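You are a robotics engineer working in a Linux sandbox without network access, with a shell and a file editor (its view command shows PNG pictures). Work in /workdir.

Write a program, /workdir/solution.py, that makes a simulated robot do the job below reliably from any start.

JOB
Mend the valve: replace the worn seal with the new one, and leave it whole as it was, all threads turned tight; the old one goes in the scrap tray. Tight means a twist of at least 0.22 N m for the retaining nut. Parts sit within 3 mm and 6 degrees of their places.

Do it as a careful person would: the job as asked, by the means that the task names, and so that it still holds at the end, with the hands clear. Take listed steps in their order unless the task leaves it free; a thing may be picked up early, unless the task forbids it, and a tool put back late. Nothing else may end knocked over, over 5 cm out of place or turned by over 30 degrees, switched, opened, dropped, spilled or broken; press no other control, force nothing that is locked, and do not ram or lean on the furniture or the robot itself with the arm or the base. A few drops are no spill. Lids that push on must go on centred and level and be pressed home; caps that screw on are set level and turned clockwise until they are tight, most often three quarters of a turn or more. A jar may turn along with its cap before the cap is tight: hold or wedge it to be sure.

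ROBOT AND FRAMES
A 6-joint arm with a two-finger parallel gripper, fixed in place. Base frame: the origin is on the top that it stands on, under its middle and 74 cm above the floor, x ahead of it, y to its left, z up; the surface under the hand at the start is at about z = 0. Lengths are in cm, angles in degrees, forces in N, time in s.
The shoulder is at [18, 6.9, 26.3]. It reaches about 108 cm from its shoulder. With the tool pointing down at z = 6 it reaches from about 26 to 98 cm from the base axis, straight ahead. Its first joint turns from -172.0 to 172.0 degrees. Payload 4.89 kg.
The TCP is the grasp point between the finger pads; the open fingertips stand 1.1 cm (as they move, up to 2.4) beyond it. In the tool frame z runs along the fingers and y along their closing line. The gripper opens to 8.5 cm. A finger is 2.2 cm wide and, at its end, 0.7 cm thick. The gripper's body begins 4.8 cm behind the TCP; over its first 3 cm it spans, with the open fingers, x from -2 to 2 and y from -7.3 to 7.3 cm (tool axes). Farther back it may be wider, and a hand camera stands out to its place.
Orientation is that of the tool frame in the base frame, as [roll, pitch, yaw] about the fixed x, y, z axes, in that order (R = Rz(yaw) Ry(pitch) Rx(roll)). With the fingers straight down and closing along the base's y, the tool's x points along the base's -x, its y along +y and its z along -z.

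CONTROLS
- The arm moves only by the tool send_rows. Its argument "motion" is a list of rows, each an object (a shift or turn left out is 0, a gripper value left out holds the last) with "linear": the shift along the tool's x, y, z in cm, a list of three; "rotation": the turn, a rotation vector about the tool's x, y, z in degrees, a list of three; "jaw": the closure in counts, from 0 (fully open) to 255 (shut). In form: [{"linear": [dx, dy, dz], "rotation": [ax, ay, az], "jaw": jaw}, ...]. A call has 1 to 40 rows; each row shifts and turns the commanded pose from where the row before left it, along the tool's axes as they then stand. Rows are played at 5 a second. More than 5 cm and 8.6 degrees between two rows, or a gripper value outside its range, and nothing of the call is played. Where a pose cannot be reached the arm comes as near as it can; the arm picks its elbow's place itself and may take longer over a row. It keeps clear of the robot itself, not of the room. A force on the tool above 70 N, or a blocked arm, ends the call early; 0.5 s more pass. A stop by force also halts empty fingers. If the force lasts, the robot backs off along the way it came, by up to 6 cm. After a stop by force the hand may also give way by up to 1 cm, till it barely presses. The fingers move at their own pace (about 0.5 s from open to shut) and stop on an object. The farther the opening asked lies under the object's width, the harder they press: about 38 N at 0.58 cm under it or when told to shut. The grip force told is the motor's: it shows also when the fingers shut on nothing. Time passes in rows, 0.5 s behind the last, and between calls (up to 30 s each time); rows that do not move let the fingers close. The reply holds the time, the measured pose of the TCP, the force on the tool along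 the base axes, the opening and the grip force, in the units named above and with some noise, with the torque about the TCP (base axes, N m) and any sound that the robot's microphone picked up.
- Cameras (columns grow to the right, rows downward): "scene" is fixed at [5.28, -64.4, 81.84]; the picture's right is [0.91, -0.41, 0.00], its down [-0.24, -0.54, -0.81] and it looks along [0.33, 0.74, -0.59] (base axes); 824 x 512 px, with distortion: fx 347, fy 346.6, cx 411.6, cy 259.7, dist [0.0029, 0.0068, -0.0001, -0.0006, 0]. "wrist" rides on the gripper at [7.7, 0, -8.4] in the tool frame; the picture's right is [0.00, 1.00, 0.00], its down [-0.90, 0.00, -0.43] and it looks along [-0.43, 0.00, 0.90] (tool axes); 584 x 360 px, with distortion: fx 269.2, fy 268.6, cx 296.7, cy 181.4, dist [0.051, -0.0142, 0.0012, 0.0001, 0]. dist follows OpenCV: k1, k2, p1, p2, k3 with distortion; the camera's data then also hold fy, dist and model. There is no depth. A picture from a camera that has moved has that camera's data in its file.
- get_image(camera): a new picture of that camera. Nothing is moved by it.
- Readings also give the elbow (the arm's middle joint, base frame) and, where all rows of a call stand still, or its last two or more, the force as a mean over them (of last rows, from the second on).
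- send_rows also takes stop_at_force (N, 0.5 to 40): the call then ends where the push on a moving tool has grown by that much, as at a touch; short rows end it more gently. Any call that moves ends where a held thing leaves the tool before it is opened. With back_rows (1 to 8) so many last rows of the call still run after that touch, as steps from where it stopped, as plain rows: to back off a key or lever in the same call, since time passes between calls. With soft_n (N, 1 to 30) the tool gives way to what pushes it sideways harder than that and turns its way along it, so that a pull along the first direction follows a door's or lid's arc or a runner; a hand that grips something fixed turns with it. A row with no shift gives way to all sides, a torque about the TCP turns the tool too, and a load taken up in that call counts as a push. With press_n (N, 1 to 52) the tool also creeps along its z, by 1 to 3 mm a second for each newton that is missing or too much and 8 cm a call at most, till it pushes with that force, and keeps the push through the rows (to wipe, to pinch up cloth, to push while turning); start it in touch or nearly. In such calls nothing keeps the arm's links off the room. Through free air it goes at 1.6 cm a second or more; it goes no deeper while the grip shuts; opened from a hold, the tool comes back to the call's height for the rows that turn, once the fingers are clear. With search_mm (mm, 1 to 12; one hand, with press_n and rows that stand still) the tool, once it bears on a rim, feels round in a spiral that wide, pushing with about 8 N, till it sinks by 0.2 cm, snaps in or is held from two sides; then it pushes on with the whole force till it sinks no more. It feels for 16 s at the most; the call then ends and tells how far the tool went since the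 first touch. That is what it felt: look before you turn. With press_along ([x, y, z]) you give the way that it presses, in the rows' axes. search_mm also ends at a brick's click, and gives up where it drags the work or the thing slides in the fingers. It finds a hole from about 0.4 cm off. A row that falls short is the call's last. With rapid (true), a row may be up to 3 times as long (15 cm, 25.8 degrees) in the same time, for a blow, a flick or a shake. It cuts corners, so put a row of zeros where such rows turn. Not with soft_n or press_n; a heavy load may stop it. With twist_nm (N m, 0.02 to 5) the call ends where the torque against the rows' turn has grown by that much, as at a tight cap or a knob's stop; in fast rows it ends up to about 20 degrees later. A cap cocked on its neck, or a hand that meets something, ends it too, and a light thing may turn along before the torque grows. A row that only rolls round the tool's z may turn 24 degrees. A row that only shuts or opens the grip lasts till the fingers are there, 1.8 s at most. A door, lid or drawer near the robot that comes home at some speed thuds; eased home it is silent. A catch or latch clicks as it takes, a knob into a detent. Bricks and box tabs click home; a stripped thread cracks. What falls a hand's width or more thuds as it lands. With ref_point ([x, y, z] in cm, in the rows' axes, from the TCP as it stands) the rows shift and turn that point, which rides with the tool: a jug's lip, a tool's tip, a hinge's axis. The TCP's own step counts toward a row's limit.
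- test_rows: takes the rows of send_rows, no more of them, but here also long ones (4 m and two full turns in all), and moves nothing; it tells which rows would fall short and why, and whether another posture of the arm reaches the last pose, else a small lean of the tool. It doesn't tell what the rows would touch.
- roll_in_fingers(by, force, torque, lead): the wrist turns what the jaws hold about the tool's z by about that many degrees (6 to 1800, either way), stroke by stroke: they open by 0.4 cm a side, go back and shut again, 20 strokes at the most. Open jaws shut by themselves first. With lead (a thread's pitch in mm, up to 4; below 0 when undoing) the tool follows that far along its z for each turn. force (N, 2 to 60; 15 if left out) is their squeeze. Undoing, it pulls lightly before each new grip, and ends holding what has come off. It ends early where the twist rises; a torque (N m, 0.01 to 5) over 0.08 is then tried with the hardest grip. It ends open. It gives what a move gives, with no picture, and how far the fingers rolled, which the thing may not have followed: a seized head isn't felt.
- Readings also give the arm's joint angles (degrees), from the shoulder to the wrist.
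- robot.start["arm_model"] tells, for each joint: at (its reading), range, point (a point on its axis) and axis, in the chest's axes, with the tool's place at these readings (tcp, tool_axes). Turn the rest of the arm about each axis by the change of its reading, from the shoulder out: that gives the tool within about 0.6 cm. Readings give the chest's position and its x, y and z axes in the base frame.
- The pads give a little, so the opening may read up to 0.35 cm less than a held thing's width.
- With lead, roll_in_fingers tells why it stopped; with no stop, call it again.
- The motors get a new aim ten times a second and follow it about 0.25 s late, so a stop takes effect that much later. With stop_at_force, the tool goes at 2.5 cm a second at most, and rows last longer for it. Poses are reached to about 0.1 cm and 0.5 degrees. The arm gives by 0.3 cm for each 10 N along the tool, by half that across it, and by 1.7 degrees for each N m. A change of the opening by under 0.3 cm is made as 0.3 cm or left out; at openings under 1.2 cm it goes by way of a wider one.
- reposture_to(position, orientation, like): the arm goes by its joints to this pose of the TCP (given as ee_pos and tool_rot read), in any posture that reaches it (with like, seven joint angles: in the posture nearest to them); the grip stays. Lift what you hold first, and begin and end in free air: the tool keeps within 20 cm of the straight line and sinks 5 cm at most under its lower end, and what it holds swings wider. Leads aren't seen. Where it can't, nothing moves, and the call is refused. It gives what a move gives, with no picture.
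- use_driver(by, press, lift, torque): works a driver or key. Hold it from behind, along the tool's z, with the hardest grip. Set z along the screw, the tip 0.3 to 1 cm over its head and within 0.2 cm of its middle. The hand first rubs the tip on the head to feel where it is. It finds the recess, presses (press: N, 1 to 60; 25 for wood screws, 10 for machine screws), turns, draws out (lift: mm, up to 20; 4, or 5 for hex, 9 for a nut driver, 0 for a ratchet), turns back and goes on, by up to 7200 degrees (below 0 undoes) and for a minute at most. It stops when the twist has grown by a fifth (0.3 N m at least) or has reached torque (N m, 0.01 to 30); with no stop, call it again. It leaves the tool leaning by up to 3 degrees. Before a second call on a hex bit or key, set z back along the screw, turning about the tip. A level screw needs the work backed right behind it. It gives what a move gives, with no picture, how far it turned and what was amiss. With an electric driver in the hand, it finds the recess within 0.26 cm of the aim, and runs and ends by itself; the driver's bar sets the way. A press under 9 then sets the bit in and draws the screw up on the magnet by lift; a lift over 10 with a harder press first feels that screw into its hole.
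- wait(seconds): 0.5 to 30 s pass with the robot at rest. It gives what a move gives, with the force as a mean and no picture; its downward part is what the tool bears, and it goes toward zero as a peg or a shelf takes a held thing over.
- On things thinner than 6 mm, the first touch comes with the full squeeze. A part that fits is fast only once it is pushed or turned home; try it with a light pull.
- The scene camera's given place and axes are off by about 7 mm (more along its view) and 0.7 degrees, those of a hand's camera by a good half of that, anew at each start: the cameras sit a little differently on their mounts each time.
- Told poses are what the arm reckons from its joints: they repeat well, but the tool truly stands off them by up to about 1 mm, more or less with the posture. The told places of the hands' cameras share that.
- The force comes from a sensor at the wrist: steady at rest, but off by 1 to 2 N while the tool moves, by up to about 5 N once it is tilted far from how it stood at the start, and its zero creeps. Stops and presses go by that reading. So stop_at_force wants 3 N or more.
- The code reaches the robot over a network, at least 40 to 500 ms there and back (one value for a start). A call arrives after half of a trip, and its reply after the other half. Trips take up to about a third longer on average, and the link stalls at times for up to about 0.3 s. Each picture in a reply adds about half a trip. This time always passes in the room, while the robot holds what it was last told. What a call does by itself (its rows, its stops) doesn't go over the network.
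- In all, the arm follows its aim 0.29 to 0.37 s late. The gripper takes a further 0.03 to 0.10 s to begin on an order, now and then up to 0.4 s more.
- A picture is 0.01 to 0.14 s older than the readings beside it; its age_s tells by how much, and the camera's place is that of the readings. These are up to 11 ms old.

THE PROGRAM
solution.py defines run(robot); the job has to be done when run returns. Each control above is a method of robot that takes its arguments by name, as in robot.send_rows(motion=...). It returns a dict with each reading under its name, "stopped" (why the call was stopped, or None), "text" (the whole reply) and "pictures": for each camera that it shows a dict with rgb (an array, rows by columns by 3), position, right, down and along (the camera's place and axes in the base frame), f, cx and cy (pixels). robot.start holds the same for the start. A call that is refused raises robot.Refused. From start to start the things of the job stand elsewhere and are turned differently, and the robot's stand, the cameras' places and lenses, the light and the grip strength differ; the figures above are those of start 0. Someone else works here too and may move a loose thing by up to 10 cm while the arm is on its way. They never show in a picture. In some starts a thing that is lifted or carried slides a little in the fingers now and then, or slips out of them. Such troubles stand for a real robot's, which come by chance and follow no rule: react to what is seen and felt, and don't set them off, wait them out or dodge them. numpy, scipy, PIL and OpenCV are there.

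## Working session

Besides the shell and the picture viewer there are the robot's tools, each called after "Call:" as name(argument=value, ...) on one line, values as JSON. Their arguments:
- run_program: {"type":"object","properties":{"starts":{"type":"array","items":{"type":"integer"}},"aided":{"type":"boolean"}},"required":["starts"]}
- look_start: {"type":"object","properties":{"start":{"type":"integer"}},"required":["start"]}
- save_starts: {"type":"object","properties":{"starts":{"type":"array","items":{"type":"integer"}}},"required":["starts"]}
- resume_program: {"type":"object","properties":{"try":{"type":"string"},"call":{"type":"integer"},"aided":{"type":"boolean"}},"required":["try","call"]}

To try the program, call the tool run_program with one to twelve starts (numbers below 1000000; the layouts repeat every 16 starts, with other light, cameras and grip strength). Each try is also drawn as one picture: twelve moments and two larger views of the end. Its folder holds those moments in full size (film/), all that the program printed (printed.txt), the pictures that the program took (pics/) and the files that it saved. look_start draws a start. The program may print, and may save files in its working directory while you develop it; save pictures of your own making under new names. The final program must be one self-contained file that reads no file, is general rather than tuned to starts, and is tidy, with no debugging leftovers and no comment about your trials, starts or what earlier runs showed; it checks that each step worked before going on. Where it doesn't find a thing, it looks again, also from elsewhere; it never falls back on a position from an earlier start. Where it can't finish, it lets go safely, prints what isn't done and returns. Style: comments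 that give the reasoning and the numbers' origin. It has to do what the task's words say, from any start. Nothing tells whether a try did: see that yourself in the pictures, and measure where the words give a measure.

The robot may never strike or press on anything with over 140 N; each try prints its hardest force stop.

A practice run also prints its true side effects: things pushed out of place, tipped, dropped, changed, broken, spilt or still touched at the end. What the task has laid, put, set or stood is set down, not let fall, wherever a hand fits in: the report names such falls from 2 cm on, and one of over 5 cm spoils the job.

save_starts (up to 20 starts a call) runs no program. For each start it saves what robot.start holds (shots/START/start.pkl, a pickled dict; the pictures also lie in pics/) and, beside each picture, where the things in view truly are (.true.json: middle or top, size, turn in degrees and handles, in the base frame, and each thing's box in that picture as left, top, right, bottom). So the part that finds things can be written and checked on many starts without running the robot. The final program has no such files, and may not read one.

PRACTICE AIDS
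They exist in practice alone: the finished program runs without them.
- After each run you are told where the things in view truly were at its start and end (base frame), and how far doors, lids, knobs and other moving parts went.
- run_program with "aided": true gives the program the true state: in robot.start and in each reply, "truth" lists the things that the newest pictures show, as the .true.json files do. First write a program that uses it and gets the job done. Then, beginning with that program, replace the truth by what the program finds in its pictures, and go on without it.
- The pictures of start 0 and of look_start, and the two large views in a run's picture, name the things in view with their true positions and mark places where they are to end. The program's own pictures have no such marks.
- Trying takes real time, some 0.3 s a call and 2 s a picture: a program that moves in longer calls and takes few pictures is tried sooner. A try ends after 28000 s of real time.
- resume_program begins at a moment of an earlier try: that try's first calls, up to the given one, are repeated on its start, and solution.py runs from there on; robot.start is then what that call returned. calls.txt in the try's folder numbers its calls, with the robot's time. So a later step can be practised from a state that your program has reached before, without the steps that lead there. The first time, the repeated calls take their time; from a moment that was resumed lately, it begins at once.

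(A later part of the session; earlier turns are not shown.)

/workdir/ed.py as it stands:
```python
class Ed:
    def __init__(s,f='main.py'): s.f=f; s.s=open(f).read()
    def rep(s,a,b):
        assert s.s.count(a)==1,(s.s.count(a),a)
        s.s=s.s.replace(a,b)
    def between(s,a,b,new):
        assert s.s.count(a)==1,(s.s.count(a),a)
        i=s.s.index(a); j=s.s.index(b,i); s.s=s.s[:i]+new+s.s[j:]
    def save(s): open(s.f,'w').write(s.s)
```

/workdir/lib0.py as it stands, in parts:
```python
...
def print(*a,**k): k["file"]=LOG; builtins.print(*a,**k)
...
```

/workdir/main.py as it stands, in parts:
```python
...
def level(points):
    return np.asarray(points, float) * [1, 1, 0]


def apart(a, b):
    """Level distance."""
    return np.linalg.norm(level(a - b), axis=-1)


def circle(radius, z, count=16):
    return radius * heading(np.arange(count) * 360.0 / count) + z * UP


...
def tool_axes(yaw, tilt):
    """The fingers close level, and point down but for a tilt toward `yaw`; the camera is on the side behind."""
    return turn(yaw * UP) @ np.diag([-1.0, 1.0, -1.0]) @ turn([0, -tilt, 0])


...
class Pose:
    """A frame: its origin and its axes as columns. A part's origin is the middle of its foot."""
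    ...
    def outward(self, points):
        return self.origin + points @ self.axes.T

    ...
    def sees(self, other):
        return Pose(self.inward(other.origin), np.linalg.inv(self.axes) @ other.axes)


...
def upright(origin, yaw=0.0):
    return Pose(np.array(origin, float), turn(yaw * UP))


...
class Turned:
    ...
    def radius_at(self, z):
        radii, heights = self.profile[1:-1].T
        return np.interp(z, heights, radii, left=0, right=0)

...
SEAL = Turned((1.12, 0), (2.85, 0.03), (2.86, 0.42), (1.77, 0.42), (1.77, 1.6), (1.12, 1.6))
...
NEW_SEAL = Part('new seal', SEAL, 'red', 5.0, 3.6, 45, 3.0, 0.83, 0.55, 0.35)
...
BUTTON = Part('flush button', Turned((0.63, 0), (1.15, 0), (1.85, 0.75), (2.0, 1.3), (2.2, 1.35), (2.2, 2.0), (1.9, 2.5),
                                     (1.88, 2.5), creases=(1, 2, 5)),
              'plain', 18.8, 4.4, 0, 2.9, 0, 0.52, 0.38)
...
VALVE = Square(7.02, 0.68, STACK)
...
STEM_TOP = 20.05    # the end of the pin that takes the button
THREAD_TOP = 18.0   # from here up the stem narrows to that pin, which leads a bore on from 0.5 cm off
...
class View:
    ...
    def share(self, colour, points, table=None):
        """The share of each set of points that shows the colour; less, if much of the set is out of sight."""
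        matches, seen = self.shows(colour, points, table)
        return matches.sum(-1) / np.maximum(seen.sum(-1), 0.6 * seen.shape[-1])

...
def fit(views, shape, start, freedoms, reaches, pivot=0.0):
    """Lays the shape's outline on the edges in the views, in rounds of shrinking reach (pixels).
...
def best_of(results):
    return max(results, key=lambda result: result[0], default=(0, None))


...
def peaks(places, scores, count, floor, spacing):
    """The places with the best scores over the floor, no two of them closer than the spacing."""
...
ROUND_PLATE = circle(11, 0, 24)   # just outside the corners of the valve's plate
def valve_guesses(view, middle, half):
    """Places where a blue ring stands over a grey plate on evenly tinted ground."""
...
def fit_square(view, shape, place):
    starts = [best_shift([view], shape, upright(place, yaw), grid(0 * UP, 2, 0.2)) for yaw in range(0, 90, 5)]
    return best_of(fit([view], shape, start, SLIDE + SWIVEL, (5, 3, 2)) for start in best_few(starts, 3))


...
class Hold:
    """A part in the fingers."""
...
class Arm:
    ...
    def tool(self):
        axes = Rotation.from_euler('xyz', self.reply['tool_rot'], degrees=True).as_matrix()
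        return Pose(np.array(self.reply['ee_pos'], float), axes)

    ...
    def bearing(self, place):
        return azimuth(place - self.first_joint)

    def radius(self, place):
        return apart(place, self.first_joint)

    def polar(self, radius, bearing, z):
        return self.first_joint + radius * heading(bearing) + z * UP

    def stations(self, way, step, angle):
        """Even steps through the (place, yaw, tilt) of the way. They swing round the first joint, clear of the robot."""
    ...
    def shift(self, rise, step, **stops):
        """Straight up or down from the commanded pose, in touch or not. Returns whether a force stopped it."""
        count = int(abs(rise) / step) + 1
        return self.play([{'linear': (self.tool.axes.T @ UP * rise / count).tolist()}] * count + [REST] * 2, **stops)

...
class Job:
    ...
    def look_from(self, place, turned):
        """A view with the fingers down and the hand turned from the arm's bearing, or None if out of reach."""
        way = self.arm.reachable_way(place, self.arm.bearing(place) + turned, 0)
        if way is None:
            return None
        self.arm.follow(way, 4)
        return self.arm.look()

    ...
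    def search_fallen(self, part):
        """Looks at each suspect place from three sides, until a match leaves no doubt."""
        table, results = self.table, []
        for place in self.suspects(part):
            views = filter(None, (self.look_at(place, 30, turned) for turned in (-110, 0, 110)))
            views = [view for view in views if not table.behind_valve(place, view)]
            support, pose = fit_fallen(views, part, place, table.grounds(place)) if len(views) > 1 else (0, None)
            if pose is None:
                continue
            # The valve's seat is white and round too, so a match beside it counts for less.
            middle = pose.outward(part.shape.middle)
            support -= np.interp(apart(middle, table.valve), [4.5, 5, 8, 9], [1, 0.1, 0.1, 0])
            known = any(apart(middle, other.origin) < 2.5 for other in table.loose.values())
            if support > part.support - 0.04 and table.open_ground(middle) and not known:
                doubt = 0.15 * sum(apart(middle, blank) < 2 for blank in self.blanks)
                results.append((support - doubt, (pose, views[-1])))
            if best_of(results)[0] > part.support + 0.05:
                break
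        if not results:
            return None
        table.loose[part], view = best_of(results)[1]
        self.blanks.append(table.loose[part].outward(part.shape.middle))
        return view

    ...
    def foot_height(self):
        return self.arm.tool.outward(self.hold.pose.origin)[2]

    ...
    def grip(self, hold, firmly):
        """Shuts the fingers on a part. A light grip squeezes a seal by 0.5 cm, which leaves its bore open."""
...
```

```bash
cd /workdir && for s in 183 191; do echo "=== $s"; grep -n -B7 -A1 "met something" runs/041_start$s/log.txt | cut -c1-190 | head -40; done; cat drop.py
```

```text
=== 183
175-212 look ['look_from', 'look']
176-## locate flush button [63.52, 20.11, 0.0] ([-0.08, -0.09, -0.45], 'lean', 0.0, 48)
177-## yaw 85 crowd 15.7
178-215 take_standing/travel 473.0 [63.58, 20.13, 9.86] F [-0.1, -0.4, -1.0] Tz 0.0 w 8.52   
179-216 look ['take_standing', 'look']
180-217 take_standing/jaws 474.9 [63.57, 20.13, 9.87] F [0.3, -0.2, -0.7] Tz 0.0 w 6.44   
181-218 take_standing/go 478.8 [63.65, 20.07, 3.21] F [0.4, -0.7, -0.1] Tz -0.01 w 6.44   stopped in row 8: the force on the tool changed by
182:PRINT flush button: the hand met something; trying again
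183-219 clear_hand/jaws 480.4 [63.64, 20.07, 3.2] F [0.2, -0.4, -0.4] Tz 0.0 w 7.92   
--
240-283 look ['look_from', 'look']
241-## fallen flush button 3 [61.0, 22.0, 0.0] 0.58 ([0.08, -0.0, -0.08], 'lean', 47.0, 47)
242-## locate flush button [60.67, 21.2, 0.76] ([0.08, -0.0, -0.08], 'lean', 47.0, 47)
243-## righting [60.91, 19.98, 3.1] turned 92 tilt 0 -> -46 goal 0 cost 15.7
244-286 take_fallen/travel 592.6 [60.93, 20.04, 25.63] F [0.1, -0.4, -0.1] Tz 0.0 w 8.52   
245-287 take_fallen/jaws 594.2 [60.93, 20.04, 25.63] F [0.1, -0.2, -0.1] Tz 0.0 w 5.8   
246-288 stand_up/take_fallen 604.1 [61.1, 19.99, 3.61] F [0.4, -0.1, 0.0] Tz 0.0 w 5.8   stopped in row 40: the force on the tool changed b
247:PRINT flush button: the hand met something; trying again
248-289 clear_hand/jaws 605.8 [61.09, 19.99, 3.6] F [0.4, -0.3, 0.1] Tz 0.0 w 7.32   
--
477-## fallen flush button 3 [64.0, 22.0, 0.0] 0.58 ([0.08, -0.04, -0.05], 'lean', 42.0, 41)
478-## locate flush button [64.59, 19.79, 0.72] ([0.08, -0.04, -0.05], 'lean', 42.0, 41)
479-## righting [64.62, 19.8, 2.52] turned -180 tilt -45 -> -57 goal -30 cost 11.9
480-559 take_fallen/travel 1203.0 [60.55, 18.23, 28.17] F [0.5, 0.0, -0.1] Tz 0.08 w 8.52   
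481-560 take_fallen/travel 1205.2 [59.91, 18.23, 20.54] F [1.0, 0.0, 1.0] Tz 0.12 w 8.52   
482-561 take_fallen/jaws 1206.8 [59.91, 18.23, 20.55] F [1.0, 0.1, 1.1] Tz 0.12 w 5.8   
483-562 stand_up/take_fallen 1215.1 [62.29, 19.02, 3.97] F [0.9, 1.4, 0.9] Tz -0.04 w 5.8   stopped in row 33: the force on the tool changed b
484:PRINT flush button: the hand met something; trying again
485-563 clear_hand/jaws 1216.7 [62.28, 19.01, 4.0] F [0.6, 0.4, 2.0] Tz -0.02 w 7.32   
--
623-739 look ['look_from', 'look']
624-## fallen flush button 3 [32.0, 41.0, 0.0] -0.45 ([-35.74, 18.73, -0.01], 'lean', 47.0, 47)
625-## locate flush button [64.68, 19.87, 0.84] ([0.05, 0.05, -0.01], 'lean', 47.0, 47)
626-## righting [65.01, 19.98, 2.68] turned 0 tilt 30 -> 7 goal 70 cost 13.2
627-742 take_fallen/travel 1644.4 [60.17, 18.42, 20.49] F [1.0, 0.6, 0.7] Tz 0.05 w 8.52   
628-743 take_fallen/jaws 1646.0 [60.17, 18.42, 20.5] F [0.8, 0.7, 1.0] Tz 0.03 w 5.8   
629-744 stand_up/take_fallen 1654.7 [63.65, 19.64, 3.62] F [0.8, 0.9, -0.1] Tz 0.01 w 5.8   stopped in row 34: the force on the tool changed b
630:PRINT flush button: the hand met something; trying again
631-745 clear_hand/jaws 1656.3 [63.62, 19.54, 3.62] F [0.6, 0.5, 1.0] Tz 0.04 w 7.32   
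--
=== 191
175-188 look ['look_from', 'look']
176-## fallen flush button 3 [83.0, -1.0, 0.0] 0.71 ([0.47, -0.17, -0.51], 'lean', 47.0, 136)
177-## locate flush button [83.61, -2.91, 0.84] ([0.47, -0.17, -0.51], 'lean', 47.0, 136)
178-## righting [82.8, -1.95, 3.17] turned -38 tilt 0 -> -46 goal 0 cost 14.5
179-191 take_fallen/travel 379.2 [82.83, -1.92, 25.72] F [-0.2, -0.4, 0.7] Tz 0.0 w 8.51   
180-192 take_fallen/jaws 381.1 [82.84, -1.89, 25.61] F [0.3, 0.1, 0.7] Tz 0.0 w 5.85   
181-193 stand_up/take_fallen 391.2 [82.98, -1.89, 4.08] F [0.8, -0.9, 1.0] Tz 0.0 w 5.85   stopped in row 39: the force on the tool changed b
182:PRINT flush button: the hand met something; trying again
183-194 clear_hand/jaws 393.1 [82.93, -1.89, 4.04] F [0.4, -0.5, 0.4] Tz -0.01 w 7.36   
--
322-371 look ['look_from', 'look']
323-## fallen flush button 3 [87.0, -0.0, 0.0] 0.37 ([1.37, 2.42, 0.11], 'lean', 111.0, 137)
324-## locate flush button [83.6, -2.89, 0.84] ([0.49, -0.13, -0.51], 'lean', 47.0, 137)
325-## righting [82.82, -1.9, 3.17] turned 141 tilt 0 -> 46 goal 0 cost 16.3
326-374 take_fallen/travel 910.4 [82.8, -1.91, 25.68] F [-0.2, -0.5, 0.2] Tz 0.02 w 8.51   
327-375 take_fallen/jaws 912.2 [82.79, -1.9, 25.68] F [-0.0, -0.7, 0.1] Tz 0.01 w 5.85   
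328-376 stand_up/take_fallen 922.2 [82.86, -1.85, 4.05] F [-0.3, -1.0, 2.1] Tz 0.02 w 5.85   stopped in row 40: the force on the tool changed b
329:PRINT flush button: the hand met something; trying again
330-377 clear_hand/jaws 924.0 [82.87, -1.85, 4.05] F [-0.0, -0.8, 0.9] Tz 0.02 w 7.31   
--
472-555 test would fall short: row 7, 8, 9 (row 7: joint 3 at its end (1 is at the shoulder); short by 6.1 cm and 0.0 degre
473-556 test would fall short: row 5, 6, 7, 8, 9 (row 5: joint 3 at its end (1 is at the shoulder); short by 0.4 cm and 6.0
474-557 test would fall short: row 11, 12, 13 (row 11: joint 3 at its end (1 is at the shoulder); short by 6.1 cm and 0.0 d
475-## righting [83.02, -1.88, 3.17] turned -73 tilt 0 -> -46 goal 0 cost 15.8
476-560 take_fallen/travel 1439.5 [82.97, -1.82, 25.57] F [0.3, 0.9, 0.2] Tz 0.03 w 8.51   
477-561 take_fallen/jaws 1441.3 [82.97, -1.82, 25.58] F [0.6, 0.8, 0.1] Tz 0.02 w 5.85   
478-562 stand_up/take_fallen 1451.3 [83.1, -1.88, 3.93] F [1.2, -0.9, -0.4] Tz 0.01 w 5.8   stopped in row 39: the force on the tool changed b
479:PRINT flush button: the hand met something; trying again
480-563 clear_hand/jaws 1453.2 [83.12, -1.87, 3.94] F [0.3, -0.4, 0.2] Tz 0.01 w 7.31   
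--
622-741 test would fall short: row 9, 10, 11 (row 9: joint 3 at its end (1 is at the shoulder); short by 6.8 cm and 0.0 deg
623-742 test would fall short: row 4, 5, 6 (row 4: joint 3 at its end (1 is at the shoulder); short by 3.7 cm and 6.0 degre
624-743 test would fall short: row 7, 8, 9 (row 7: joint 3 at its end (1 is at the shoulder); short by 6.9 cm and 0.0 degre
625-## righting [82.93, -1.88, 3.57] turned 110 tilt 0 -> 46 goal 0 cost 13.2
626-746 take_fallen/travel 1952.3 [82.88, -1.79, 26.15] F [0.7, -0.3, -0.1] Tz 0.0 w 8.51   
627-747 take_fallen/jaws 1954.2 [82.88, -1.8, 26.16] F [0.8, -0.3, -0.2] Tz 0.0 w 5.85   
628-748 stand_up/take_fallen 1964.4 [82.97, -1.79, 4.07] F [-0.3, -0.3, 1.9] Tz 0.01 w 5.85   stopped in row 40: the force on the tool changed b
629:PRINT flush button: the hand met something; trying again
630-749 clear_hand/jaws 1966.3 [82.96, -1.78, 4.04] F [0.4, -0.3, 0.6] Tz 0.02 w 7.31   
--


# ================= forced drops (development only)
def _drop(job,part,rng):
    arm,table=job.arm,job.table
    job.persist(job.take,part)
    for _ in range(30):
        u=rng.random()
        if u<0.2: place=table.valve+rng.uniform(4,9)*heading(rng.uniform(0,360)); z=28
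        elif u<(0.8 if part is WORN_SEAL else 0.3): place=table.tray.origin+rng.uniform(2,7)*heading(rng.uniform(0,360)); z=rng.uniform(11,16)
        else:
            place=table.valve+rng.uniform(15,24)*heading(rng.uniform(0,360)); z=rng.uniform(9,15)
            if not table.empty(place+np.vstack([circle(5,0),circle(11,0)])).all() or arm.radius(place)<40: continue
        if any(apart(place,q.origin)<7 for p,q in table.loose.items() if p is not part): continue
        tilt=job.hold.tilt+rng.choice([-1,1])*(rng.uniform(0,25) if u<0.2 else rng.uniform(40,110))
        if not -65<tilt<46: continue
        try:
            yaw=job.choose_yaw(lambda y:place+z*UP,tilt,8,part)
            arm.travel(place+z*UP,yaw,tilt)
        except OutOfReach: continue
        break
    _log('@@@@ DROP',part.name,_r(place-table.valve,0),round(z),round(tilt-job.hold.tilt))
    arm.robot.send_rows(motion=[{'jaw':0},REST,REST]); arm.play([REST]*3)
    job.hold=None; table.loose.pop(part,None); job.missing.add(part)
    arm.shift(max(TRAVEL_HEIGHT-arm.at[2],0),2.0)
    job.persist(job.scrap if part is WORN_SEAL else job.take_off,part); _log('@@@@ GOT',part.name,_T.get(part.name,{}).get('tilt'))
def _run(robot):
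    job=Job(robot); job.survey(); rng=np.random.default_rng(int(abs(job.table.valve[0]*1000+robot.start['pictures']['wrist']['f']*1e4)))
    for part in PLAN:
        try: _drop(job,part,rng)
        except GiveUp as g:
            print('GIVEUP',part.name,g); job.withdraw(); job.hold=None
            if part in job.untouched or PLAN.count(part)>1: break
    job.withdraw()
PLAN=[BUTTON,NUT,FLOAT,PISTON,WORN_SEAL,NEW_SEAL]
```

```bash
cd /workdir && cat > e17.py <<'E'
from ed import Ed
e=Ed()
e.rep("""            # With the elbow fully bent, or close to the base, the hand can only rise by coming upright and outward.
""","""            # At either end of the arm's reach the hand can only rise by coming upright and away from that end.
""")
e.rep("for out in (0, 10, 20)]","for out in (0, 10, 20, -20)]")
e.save()
E
python3 e17.py && python3 -m pyflakes main.py; awk '{ if (length($0)>124) print FILENAME": "FNR": "length($0) }' main.py | head -30; awk '{ if (length($0)>120) n++ } END {print n" lines over 120"}' main.py
grep -n -i -E "trial|earlier run|start [0-9]|truth|debug|todo|open\(|imwrite|pickle" main.py
python3 - <<'E'
import ast,re
src=open('/workdir/main.py').read(); t=ast.parse(src)
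names=[n.name for n in ast.walk(t) if isinstance(n,(ast.FunctionDef,ast.ClassDef))]+[x.id for n in t.body if isinstance(n,ast.Assign) for x in n.targets if isinstance(x,ast.Name)]
print([n for n in names if len(re.findall(r'\b'+n+r'\b',src))<2])
E
sed -n 336,356p main.py
```

```text
main.py: 1048: 125
main.py: 1089: 125
main.py: 1282: 127
main.py: 1348: 129
15 lines over 120
[]
        own = self.eye(mount).inward(points)
        x, y = (np.clip(own[..., k] / np.maximum(own[..., 2], 0.1), -1.6, 1.6) for k in (0, 1))
        k1, k2, p1, p2, k3 = self.dist
        rr = x * x + y * y
        scale = 1 + rr * (k1 + rr * (k2 + rr * k3))
        pixels = self.centre + self.focal * np.stack([x * scale + 2 * p1 * x * y + p2 * (rr + 2 * x * x),
                                                      y * scale + 2 * p2 * x * y + p1 * (rr + 2 * y * y)], -1)
        inside = (own[..., 2] > 1) & (pixels > 3).all(-1) & (pixels < np.array(self.light.shape[::-1]) - 4).all(-1)
        return pixels, inside & (self.pick(self.unmasked, pixels) > 0)

    @staticmethod
    def pick(image, pixels):
        columns = np.clip(pixels[..., 0].round().astype(int), 0, image.shape[1] - 1)
        rows = np.clip(pixels[..., 1].round().astype(int), 0, image.shape[0] - 1)
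        return image[rows, columns]

    def shows(self, colour, points, table=None):
        """Which points show the colour, and which are in sight at all."""
        pixels, seen = self.project(points)
        tint = self.pick(self.tint, pixels) - (self.camera.tint if table is None else table)
        return COLOURS[colour](tint[..., 0], tint[..., 1], self.pick(self.light, pixels)) & seen, seen
python3.13: No module named pyflakes
```

```bash
cd /workdir && awk '{ if (length($0)>120) print FNR": "$0 }' main.py
```

```text
155:         return np.vstack([circle(0.5 * (self.radius_at(z) + 1.2), z, 12) for z in np.array([0.2, 0.6, 0.9]) * self.height])
250: BUTTON = Part('flush button', Turned((0.63, 0), (1.15, 0), (1.85, 0.75), (2.0, 1.3), (2.2, 1.35), (2.2, 2.0), (1.9, 2.5),
500:     scores = blue * view.share('grey', places + circle(6, 0.7), table) * view.share('table', places + ROUND_PLATE, table)
511:     support, pose = best_of(fit_square(view, VALVE, place) for view in views for place in valve_guesses(view, middle, half))
739:         """Even steps through the (place, yaw, tilt) of the way. They swing round the first joint, clear of the robot."""
752:         poses = [self.tool] + [Pose(place, tool_axes(yaw, tilt)) for place, yaw, tilt in self.stations(way, step, angle)]
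753:         return [{'linear': row.origin.tolist(), 'rotation': Rotation.from_matrix(row.axes).as_rotvec(degrees=True).tolist()}
1038:         places = [level(arm.at)] + [place for place in places if scene.share('table', place + circle(15, 0), table) > 0.6]
1048:             view = pose and self.look_from(arm.polar(max(arm.radius(pose.origin) - 12, 44), arm.bearing(pose.origin), 46), 0)
1089:         self.table.tray = min(trays, key=lambda tray: sum(apart(tray.origin, other.origin) for other in trays), default=None)
1199:             support, pose = fit([view], shape, Pose(pose.origin, squash @ pose.axes), freedoms, reaches, shape.height / 2)
1231:         """Whether the hand gets there from behind with room to spare, and from there straight up, as far as it lifts."""
1282:         others = [(pose.origin, 16 if other is NEW_SEAL else 11.5) for other, pose in table.loose.items() if other is not part]
1344:         self.grip(Hold(part, arm.tool.sees(upright(foot)), part.width), part is not NEW_SEAL or height < THREAD_TOP - 1.5)
1348:         if arm.shift(STEM_TOP + 2.2 - self.foot_height(), 0.5, stop_at_force=40 if part.shape is SEAL or part is BUTTON else 15):
```

```bash
cd /workdir && cat > e18.py <<'E'
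from ed import Ed
e=Ed()
e.rep("""        return np.vstack([circle(0.5 * (self.radius_at(z) + 1.2), z, 12) for z in np.array([0.2, 0.6, 0.9]) * self.height])
""","""        heights = np.array([0.2, 0.6, 0.9]) * self.height
        return np.vstack([circle(0.5 * (self.radius_at(z) + 1.2), z, 12) for z in heights])
""")
e.rep("""(2.2, 1.35), (2.2, 2.0), (1.9, 2.5),
                                     (1.88, 2.5), creases""","""(2.2, 1.35), (2.2, 2.0),
                                     (1.9, 2.5), (1.88, 2.5), creases""")
e.rep("""    scores = blue * view.share('grey', places + circle(6, 0.7), table) * view.share('table', places + ROUND_PLATE, table)
    return peaks(places[:, 0], scores, 5, 0.1, 6)
""","""    plate = view.share('grey', places + circle(6, 0.7), table)
    return peaks(places[:, 0], blue * plate * view.share('table', places + ROUND_PLATE, table), 5, 0.1, 6)
""")
e.rep("""    support, pose = best_of(fit_square(view, VALVE, place) for view in views for place in valve_guesses(view, middle, half))
""","""    support, pose = best_of(fit_square(view, VALVE, place)
                            for view in views for place in valve_guesses(view, middle, half))
""")
e.rep('''"""Even steps through the (place, yaw, tilt) of the way. They swing round the first joint, clear of the robot."""''',
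      '''"""Even steps through the way's (place, yaw, tilt). They swing round the first joint, clear of the robot."""''')
e.rep("""        poses = [self.tool] + [Pose(place, tool_axes(yaw, tilt)) for place, yaw, tilt in self.stations(way, step, angle)]
        return [{'linear': row.origin.tolist(), 'rotation': Rotation.from_matrix(row.axes).as_rotvec(degrees=True).tolist()}
""","""        stations = self.stations(way, step, angle)
        poses = [self.tool] + [Pose(place, tool_axes(yaw, tilt)) for place, yaw, tilt in stations]
        return [{'linear': row.origin.tolist(),
                 'rotation': Rotation.from_matrix(row.axes).as_rotvec(degrees=True).tolist()}
""")
e.rep("""        places = [level(arm.at)] + [place for place in places if scene.share('table', place + circle(15, 0), table) > 0.6]
        for place, turned in product(places, (-70, 70)):
""","""        places = [place for place in places if scene.share('table', place + circle(15, 0), table) > 0.6]
        for place, turned in product([level(arm.at)] + places, (-70, 70)):
""")
e.rep("""            view = pose and self.look_from(arm.polar(max(arm.radius(pose.origin) - 12, 44), arm.bearing(pose.origin), 46), 0)
""","""            if pose is None:
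                continue
            view = self.look_from(arm.polar(max(arm.radius(pose.origin) - 12, 44), arm.bearing(pose.origin), 46), 0)
""")
e.rep("""        self.table.tray = min(trays, key=lambda tray: sum(apart(tray.origin, other.origin) for other in trays), default=None)
""","""        # The sighting that agrees best with the others counts.
        self.table.tray = min(trays, key=lambda tray: sum(apart(tray.origin, other.origin) for other in trays),
                              default=None)
""")
e.rep("""            support, pose = fit([view], shape, Pose(pose.origin, squash @ pose.axes), freedoms, reaches, shape.height / 2)
""","""            squashed = Pose(pose.origin, squash @ pose.axes)
            support, pose = fit([view], shape, squashed, freedoms, reaches, shape.height / 2)
""")
e.rep('''"""Whether the hand gets there from behind with room to spare, and from there straight up, as far as it lifts."""''',
      '''"""Whether the hand gets there from behind with room to spare, and then straight up as far as it lifts."""''')
e.rep("""        others = [(pose.origin, 16 if other is NEW_SEAL else 11.5) for other, pose in table.loose.items() if other is not part]
""","""        others = [(pose.origin, 16 if other is NEW_SEAL else 11.5)
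                  for other, pose in table.loose.items() if other is not part]
""")
e.rep("""        self.grip(Hold(part, arm.tool.sees(upright(foot)), part.width), part is not NEW_SEAL or height < THREAD_TOP - 1.5)
""","""        firmly = part is not NEW_SEAL or height < THREAD_TOP - 1.5
        self.grip(Hold(part, arm.tool.sees(upright(foot)), part.width), firmly)
""")
e.rep("""        if arm.shift(STEM_TOP + 2.2 - self.foot_height(), 0.5, stop_at_force=40 if part.shape is SEAL or part is BUTTON else 15):
""","""        pull = 40 if part.shape is SEAL or part is BUTTON else 15
        if arm.shift(STEM_TOP + 2.2 - self.foot_height(), 0.5, stop_at_force=pull):
""")
e.save()
E
python3 e18.py && awk '{ if (length($0)>120) print FNR": "$0 }' main.py; python3 -c "import main" && cp main.py solution.py && cp main.py main_v10.py && diff main_v9.py main.py | grep -c '^[<>]'
```

```text
52
```

Call:
run_program(starts=[212,213,214,215,216,217,218,219,220,221,222,223], aided=false)

```text
start 212: the program ran to its end; ended at 860 s after 281 calls; force stops 0; side effects: none; picture: runs/043_start212/film.png
truly, at the start (base frame, cm): new seal middle [62.9, 2.4, 0.8], turned -66.0 degrees; piston middle [50.0, -3.2, 9.2], turned 0.0 degrees; float middle [50.0, -3.2, 13.6], turned 0.0 degrees; retaining nut middle [50.0, -3.2, 16.7], turned 0.0 degrees; flush button middle [50.0, -3.2, 20.0], turned 0.0 degrees; worn seal middle [50.0, -3.2, 5.8], turned 0.0 degrees; valve scrap top [75.2, -15.3, 0.4], turned -7.0 degrees
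truly, at the end (base frame, cm): new seal middle [50.0, -3.2, 5.8], turned -64.0 degrees; piston middle [50.0, -3.2, 9.2], turned 27.0 degrees; float middle [50.0, -3.1, 13.6], turned -10.0 degrees; retaining nut middle [50.0, -3.2, 16.7], turned 54.0 degrees; flush button middle [50.0, -3.2, 20.0], turned 10.0 degrees; worn seal middle [75.1, -15.3, 1.2], turned -50.0 degrees; valve scrap top [75.3, -15.3, 0.4], turned -7.0 degrees
The valve is whole on its new seal, the nut is tight, and the worn seal lies in the scrap tray.

start 213: the program ran to its end; ended at 958 s after 286 calls; force stops 0; side effects: none; picture: runs/043_start213/film.png
truly, at the start (base frame, cm): new seal middle [67.9, -8.6, 0.8], turned -121.0 degrees; piston middle [50.0, -3.2, 9.2], turned 0.0 degrees; float middle [50.0, -3.2, 13.6], turned 0.0 degrees; retaining nut middle [50.0, -3.2, 16.7], turned 0.0 degrees; flush button middle [50.0, -3.2, 20.0], turned 0.0 degrees; worn seal middle [50.0, -3.2, 5.8], turned 0.0 degrees; valve scrap top [83.8, -6.3, 0.4], turned -2.0 degrees; leaflet middle [45.1, 22.9, 13.3], turned -4.0 degrees
truly, at the end (base frame, cm): new seal middle [50.0, -3.2, 5.8], turned -137.0 degrees; piston middle [50.0, -3.3, 9.2], turned -3.0 degrees; float middle [50.1, -3.2, 13.6], turned 20.0 degrees; retaining nut middle [50.0, -3.2, 16.7], turned 60.0 degrees; flush button middle [50.0, -3.2, 20.0], turned -7.0 degrees; worn seal middle [83.8, -6.2, 1.2], turned 4.0 degrees; valve scrap top [83.9, -6.3, 0.4], turned -2.0 degrees
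The valve is whole on its new seal, the nut is tight, and the worn seal lies in the scrap tray.

start 214: the program ran to its end; ended at 907 s after 321 calls; force stops 0; side effects: none; picture: runs/043_start214/film.png
truly, at the start (base frame, cm): new seal middle [29.4, 52.2, 0.8], turned 117.0 degrees; piston middle [23.5, 40.2, 9.2], turned 45.0 degrees; float middle [23.5, 40.2, 13.6], turned 45.0 degrees; retaining nut middle [23.5, 40.2, 16.7], turned 45.0 degrees; flush button middle [23.5, 40.2, 20.0], turned 45.0 degrees; worn seal middle [23.5, 40.2, 5.8], turned 45.0 degrees; valve scrap top [49.7, 53.5, 0.4], turned 50.0 degrees; leaflet middle [4.0, 64.8, 13.3], turned 30.0 degrees
truly, at the end (base frame, cm): new seal middle [23.5, 40.2, 5.8], turned 97.0 degrees; piston middle [23.4, 40.2, 9.2], turned 85.0 degrees; float middle [23.5, 40.2, 13.6], turned 37.0 degrees; retaining nut middle [23.5, 40.2, 16.8], turned 102.0 degrees; flush button middle [23.5, 40.2, 20.0], turned 46.0 degrees; worn seal middle [49.7, 53.6, 1.2], turned 71.0 degrees; valve scrap top [49.7, 53.5, 0.4], turned 50.0 degrees; scrap tray middle [49.7, 53.5, 1.1], turned 50.0 degrees
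The valve is whole on its new seal, the nut is tight, and the worn seal lies in the scrap tray.

start 215: the program ran to its end; ended at 876 s after 277 calls; force stops 0; side effects: none; picture: runs/043_start215/film.png
truly, at the start (base frame, cm): new seal middle [76.1, 5.3, 0.8], turned -74.0 degrees; piston middle [60.0, 6.8, 9.2], turned 0.0 degrees; float middle [60.0, 6.8, 13.6], turned 0.0 degrees; retaining nut middle [60.0, 6.8, 16.7], turned 0.0 degrees; flush button middle [60.0, 6.8, 20.0], turned 0.0 degrees; worn seal middle [60.0, 6.8, 5.8], turned 0.0 degrees; valve scrap top [91.0, 9.0, 0.4], turned -148.0 degrees; leaflet middle [61.1, 31.0, 13.3], turned 2.0 degrees
truly, at the end (base frame, cm): new seal middle [60.0, 6.8, 5.8], turned -82.0 degrees; piston middle [59.9, 6.8, 9.2], turned 20.0 degrees; float middle [60.0, 6.8, 13.6], turned -10.0 degrees; retaining nut middle [60.0, 6.8, 16.8], turned 61.0 degrees; flush button middle [60.0, 6.8, 20.0], turned 11.0 degrees; worn seal middle [91.1, 8.9, 1.2], turned 9.0 degrees; valve scrap top [91.1, 9.0, 0.4], turned -148.0 degrees
The valve is whole on its new seal, the nut is tight, and the worn seal lies in the scrap tray.

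start 216: the program ran to its end; ended at 875 s after 275 calls; force stops 0; side effects: none; picture: runs/043_start216/film.png
truly, at the start (base frame, cm): new seal middle [74.3, 20.4, 0.8], turned -92.0 degrees; piston middle [60.0, 16.8, 9.2], turned 0.0 degrees; float middle [60.0, 16.8, 13.6], turned 0.0 degrees; retaining nut middle [60.0, 16.8, 16.7], turned 0.0 degrees; flush button middle [60.0, 16.8, 20.0], turned 0.0 degrees; worn seal middle [60.0, 16.8, 5.8], turned 0.0 degrees; valve scrap top [77.9, 6.2, 0.4], turned 88.0 degrees
truly, at the end (base frame, cm): new seal middle [60.0, 16.8, 5.8], turned -82.0 degrees; piston middle [60.0, 16.9, 9.2], turned 18.0 degrees; float middle [60.0, 16.8, 13.6], turned -14.0 degrees; retaining nut middle [60.0, 16.8, 16.7], turned 64.0 degrees; flush button middle [60.0, 16.8, 20.0], turned -1.0 degrees; worn seal middle [78.0, 6.2, 1.2], turned -3.0 degrees; valve scrap top [78.0, 6.2, 0.4], turned 88.0 degrees; scrap tray middle [78.0, 6.2, 1.1], turned 88.0 degrees
The valve is whole on its new seal, the nut is tight, and the worn seal lies in the scrap tray.

start 217: the program ran to its end; ended at 943 s after 284 calls; force stops 0; side effects: none; picture: runs/043_start217/film.png
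truly, at the start (base frame, cm): new seal middle [77.9, -1.6, 0.8], turned 90.0 degrees; piston middle [50.0, 6.8, 9.2], turned 0.0 degrees; float middle [50.0, 6.8, 13.6], turned 0.0 degrees; retaining nut middle [50.0, 6.8, 16.7], turned 0.0 degrees; flush button middle [50.0, 6.8, 20.0], turned 0.0 degrees; worn seal middle [50.0, 6.8, 5.8], turned 0.0 degrees; valve scrap top [67.6, 11.2, 0.4], turned -132.0 degrees; leaflet middle [54.1, 41.1, 13.3], turned -4.0 degrees
truly, at the end (base frame, cm): new seal middle [50.0, 6.8, 5.8], turned 172.0 degrees; piston middle [50.0, 6.8, 9.2], turned 20.0 degrees; float middle [50.0, 6.9, 13.6], turned 0.0 degrees; retaining nut middle [50.0, 6.8, 16.7], turned 50.0 degrees; flush button middle [50.0, 6.8, 20.0], turned 17.0 degrees; worn seal middle [67.5, 11.2, 1.2], turned -9.0 degrees; valve scrap top [67.6, 11.2, 0.4], turned -132.0 degrees
The valve is whole on its new seal, the nut is tight, and the worn seal lies in the scrap tray.

start 218: the program ran to its end; ended at 928 s after 313 calls; force stops 0; side effects: none; picture: runs/043_start218/film.png
truly, at the start (base frame, cm): new seal middle [48.6, -40.3, 0.8], turned 173.0 degrees; piston middle [40.2, -30.5, 9.2], turned -45.0 degrees; float middle [40.2, -30.5, 13.6], turned -45.0 degrees; retaining nut middle [40.2, -30.5, 16.7], turned -45.0 degrees; flush button middle [40.2, -30.5, 20.0], turned -45.0 degrees; worn seal middle [40.2, -30.5, 5.8], turned -45.0 degrees; valve scrap top [62.6, -51.2, 0.4], turned -67.0 degrees; leaflet middle [56.0, -6.6, 13.3], turned -53.0 degrees
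truly, at the end (base frame, cm): new seal middle [40.2, -30.6, 5.8], turned 123.0 degrees; piston middle [40.2, -30.6, 9.2], turned -55.0 degrees; float middle [40.2, -30.6, 13.6], turned -36.0 degrees; retaining nut middle [40.2, -30.5, 16.7], turned 13.0 degrees; flush button middle [40.2, -30.5, 20.0], turned -35.0 degrees; worn seal middle [62.6, -51.2, 1.2], turned -65.0 degrees; valve scrap top [62.6, -51.2, 0.4], turned -67.0 degrees; leaflet middle [56.0, -6.6, 13.3], turned -53.0 degrees
The valve is whole on its new seal, the nut is tight, and the worn seal lies in the scrap tray.

start 219: the program ran to its end; ended at 922 s after 342 calls; force stops 0; side effects: none; picture: runs/043_start219/film.png
truly, at the start (base frame, cm): new seal middle [69.0, 13.8, 0.8], turned -11.0 degrees; piston middle [55.0, 6.8, 9.2], turned 0.0 degrees; float middle [55.0, 6.8, 13.6], turned 0.0 degrees; retaining nut middle [55.0, 6.8, 16.7], turned 0.0 degrees; flush button middle [55.0, 6.8, 20.0], turned 0.0 degrees; worn seal middle [55.0, 6.8, 5.8], turned 0.0 degrees; valve scrap top [84.2, 6.4, 0.4], turned -30.0 degrees
truly, at the end (base frame, cm): new seal middle [55.0, 6.8, 5.8], turned 5.0 degrees; piston middle [55.1, 6.8, 9.2], turned 21.0 degrees; float middle [55.0, 6.7, 13.6], turned 10.0 degrees; retaining nut middle [55.0, 6.8, 16.8], turned 63.0 degrees; flush button middle [55.0, 6.8, 20.0], turned -2.0 degrees; worn seal middle [84.1, 6.4, 1.2], turned 2.0 degrees; valve scrap top [84.2, 6.4, 0.4], turned -30.0 degrees
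new seal: the fingers are empty; trying again
The valve is whole on its new seal, the nut is tight, and the worn seal lies in the scrap tray.

start 220: the program ran to its end; ended at 820 s after 278 calls; force stops 0; side effects: none; picture: runs/043_start220/film.png
truly, at the start (base frame, cm): new seal middle [75.6, -2.1, 0.8], turned 150.0 degrees; piston middle [60.0, -8.2, 9.2], turned 0.0 degrees; float middle [60.0, -8.2, 13.6], turned 0.0 degrees; retaining nut middle [60.0, -8.2, 16.7], turned 0.0 degrees; flush button middle [60.0, -8.2, 20.0], turned 0.0 degrees; worn seal middle [60.0, -8.2, 5.8], turned 0.0 degrees; valve scrap top [78.8, -19.1, 0.4], turned -56.0 degrees
truly, at the end (base frame, cm): new seal middle [60.0, -8.2, 5.8], turned -118.0 degrees; piston middle [60.0, -8.3, 9.2], turned -10.0 degrees; float middle [60.1, -8.2, 13.6], turned 40.0 degrees; retaining nut middle [60.0, -8.2, 16.8], turned 58.0 degrees; flush button middle [60.0, -8.2, 20.0], turned 9.0 degrees; worn seal middle [78.8, -19.2, 1.2], turned 15.0 degrees; valve scrap top [78.9, -19.0, 0.4], turned -56.0 degrees
The valve is whole on its new seal, the nut is tight, and the worn seal lies in the scrap tray.

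start 221: the program ran to its end; ended at 854 s after 275 calls; force stops 0; side effects: none; picture: runs/043_start221/film.png
truly, at the start (base frame, cm): new seal middle [67.7, -9.0, 0.8], turned -92.0 degrees; piston middle [55.0, -8.2, 9.2], turned 0.0 degrees; float middle [55.0, -8.2, 13.6], turned 0.0 degrees; retaining nut middle [55.0, -8.2, 16.7], turned 0.0 degrees; flush button middle [55.0, -8.2, 20.0], turned 0.0 degrees; worn seal middle [55.0, -8.2, 5.8], turned 0.0 degrees; valve scrap top [80.8, -16.1, 0.4], turned 33.0 degrees
truly, at the end (base frame, cm): new seal middle [55.0, -8.2, 5.8], turned -93.0 degrees; piston middle [55.0, -8.2, 9.2], turned -9.0 degrees; float middle [55.0, -8.3, 13.6], turned 10.0 degrees; retaining nut middle [55.0, -8.2, 16.7], turned 43.0 degrees; flush button middle [55.0, -8.2, 20.0], turned 0.0 degrees; worn seal middle [80.9, -16.1, 1.2], turned 33.0 degrees; valve scrap top [80.8, -16.1, 0.4], turned 33.0 degrees
The valve is whole on its new seal, the nut is tight, and the worn seal lies in the scrap tray.

start 222: the program ran to its end; ended at 822 s after 274 calls; force stops 0; side effects: none; picture: runs/043_start222/film.png
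truly, at the start (base frame, cm): new seal middle [71.4, -4.8, 0.8], turned -20.0 degrees; piston middle [55.0, -8.2, 9.2], turned 0.0 degrees; float middle [55.0, -8.2, 13.6], turned 0.0 degrees; retaining nut middle [55.0, -8.2, 16.7], turned 0.0 degrees; flush button middle [55.0, -8.2, 20.0], turned 0.0 degrees; worn seal middle [55.0, -8.2, 5.8], turned 0.0 degrees; valve scrap top [74.8, -17.1, 0.4], turned -159.0 degrees; leaflet middle [66.2, 16.2, 13.3], turned 8.0 degrees
truly, at the end (base frame, cm): new seal middle [55.0, -8.2, 5.8], turned 45.0 degrees; piston middle [55.0, -8.3, 9.2], turned 40.0 degrees; float middle [55.0, -8.3, 13.6], turned 10.0 degrees; retaining nut middle [55.0, -8.2, 16.7], turned 55.0 degrees; flush button middle [55.0, -8.2, 20.0], turned 0.0 degrees; worn seal middle [74.6, -17.1, 1.2], turned 26.0 degrees; valve scrap top [74.8, -17.1, 0.4], turned -159.0 degrees
The valve is whole on its new seal, the nut is tight, and the worn seal lies in the scrap tray.

start 223: the program ran to its end; ended at 857 s after 287 calls; force stops 0; side effects: none; picture: runs/043_start223/film.png
truly, at the start (base frame, cm): new seal middle [72.8, 0.3, 0.8], turned -104.0 degrees; piston middle [55.0, 1.8, 9.2], turned 0.0 degrees; float middle [55.0, 1.8, 13.6], turned 0.0 degrees; retaining nut middle [55.0, 1.8, 16.7], turned 0.0 degrees; flush button middle [55.0, 1.8, 20.0], turned 0.0 degrees; worn seal middle [55.0, 1.8, 5.8], turned 0.0 degrees; valve scrap top [90.3, -2.1, 0.4], turned -21.0 degrees; leaflet middle [57.6, 35.6, 13.3], turned 13.0 degrees
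truly, at the end (base frame, cm): new seal middle [55.0, 1.8, 5.8], turned -90.0 degrees; piston middle [55.0, 1.9, 9.2], turned 1.0 degrees; float middle [54.9, 1.9, 13.6], turned 11.0 degrees; retaining nut middle [55.0, 1.8, 16.8], turned 66.0 degrees; flush button middle [55.0, 1.8, 20.0], turned -10.0 degrees; worn seal middle [90.0, -2.3, 1.2], turned -12.0 degrees; valve scrap top [90.3, -2.1, 0.4], turned -21.0 degrees
The valve is whole on its new seal, the nut is tight, and the worn seal lies in the scrap tray.
```

```bash
cd /workdir && tail -62 runs/043_start220/calls.txt | cut -c1-220 | head -40; ls runs/043_start220/pics/*.png | tr '\n' ' '
```

```text
217 566.1 s get_image
218 567.6 s send_rows
219 573.1 s send_rows
220 574.6 s send_rows
221 576.7 s send_rows
222 576.8 s test_rows
223 576.9 s test_rows
224 580.6 s send_rows
225 582.1 s send_rows
226 582.2 s get_image
227 582.4 s test_rows
228 585.7 s send_rows
229 589.6 s send_rows
230 656.1 s roll_in_fingers
231 719.9 s roll_in_fingers
232 754.1 s roll_in_fingers
233 755.2 s send_rows
234 756.6 s send_rows
235 757.7 s send_rows
236 758.8 s send_rows
237 759.9 s send_rows
238 761.0 s send_rows
239 762.4 s send_rows
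240 762.6 s test_rows
241 762.6 s test_rows
242 766.7 s send_rows
243 768.3 s send_rows
244 768.4 s get_image
245 769.9 s send_rows
246 770.0 s test_rows
247 772.3 s send_rows
248 772.4 s get_image
249 772.6 s test_rows
250 772.7 s test_rows
251 777.0 s send_rows
252 777.1 s get_image
253 778.7 s send_rows
254 782.3 s send_rows
255 784.0 s send_rows
256 784.2 s test_rows
runs/043_start220/pics/000_scene.png runs/043_start220/pics/000_wrist.png runs/043_start220/pics/005_wrist.png runs/043_start220/pics/008_wrist.png runs/043_start220/pics/012_wrist.png runs/043_start220/pics/015_wrist.png runs/043_start220/pics/019_wrist.png runs/043_start220/pics/023_wrist.png runs/043_start220/pics/027_wrist.png runs/043_start220/pics/028_scene.png runs/043_start220/pics/033_wrist.png runs/043_start220/pics/044_wrist.png runs/043_start220/pics/050_wrist.png runs/043_start220/pics/072_wrist.png runs/043_start220/pics/077_wrist.png runs/043_start220/pics/091_wrist.png runs/043_start220/pics/096_wrist.png runs/043_start220/pics/110_wrist.png runs/043_start220/pics/115_wrist.png runs/043_start220/pics/128_wrist.png runs/043_start220/pics/134_wrist.png runs/043_start220/pics/141_wrist.png runs/043_start220/pics/145_wrist.png runs/043_start220/pics/150_wrist.png runs/043_start220/pics/155_wrist.png runs/043_start220/pics/160_wrist.png runs/043_start220/pics/175_wrist.png runs/043_start220/pics/180_wrist.png runs/043_start220/pics/184_wrist.png runs/043_start220/pics/192_wrist.png runs/043_start220/pics/202_wrist.png runs/043_start220/pics/206_wrist.png runs/043_start220/pics/210_wrist.png runs/043_start220/pics/219_wrist.png runs/043_start220/pics/228_wrist.png runs/043_start220/pics/232_wrist.png runs/043_start220/pics/236_wrist.png runs/043_start220/pics/245_wrist.png runs/043_start220/pics/254_wrist.png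 runs/043_start220/pics/276_wrist.png runs/043_start220/pics/280_wrist.png runs/043_start220/pics/284_wrist.png runs/043_start220/pics/292_wrist.png runs/043_start220/pics/308_wrist.png 
```

```bash
cd /workdir && python3 - <<'E'
import cv2,numpy as np
d='runs/043_start220/pics/'
def c(n,x0=192,x1=392,y0=40,y1=330,s=3):
    im=cv2.imread(d+'%03d_wrist.png'%n)[y0:y1,x0:x1]
    return cv2.resize(cv2.rotate(im,cv2.ROTATE_180),None,fx=s,fy=s,interpolation=cv2.INTER_CUBIC)
top=np.hstack([c(33),c(308)])
bot=np.hstack([c(n,197,397,110,340,1.5) for n in (44,72,91,110)])
cv2.imwrite('v/close220.png',np.vstack([top,bot]))
E
```

```text
(no output)
```

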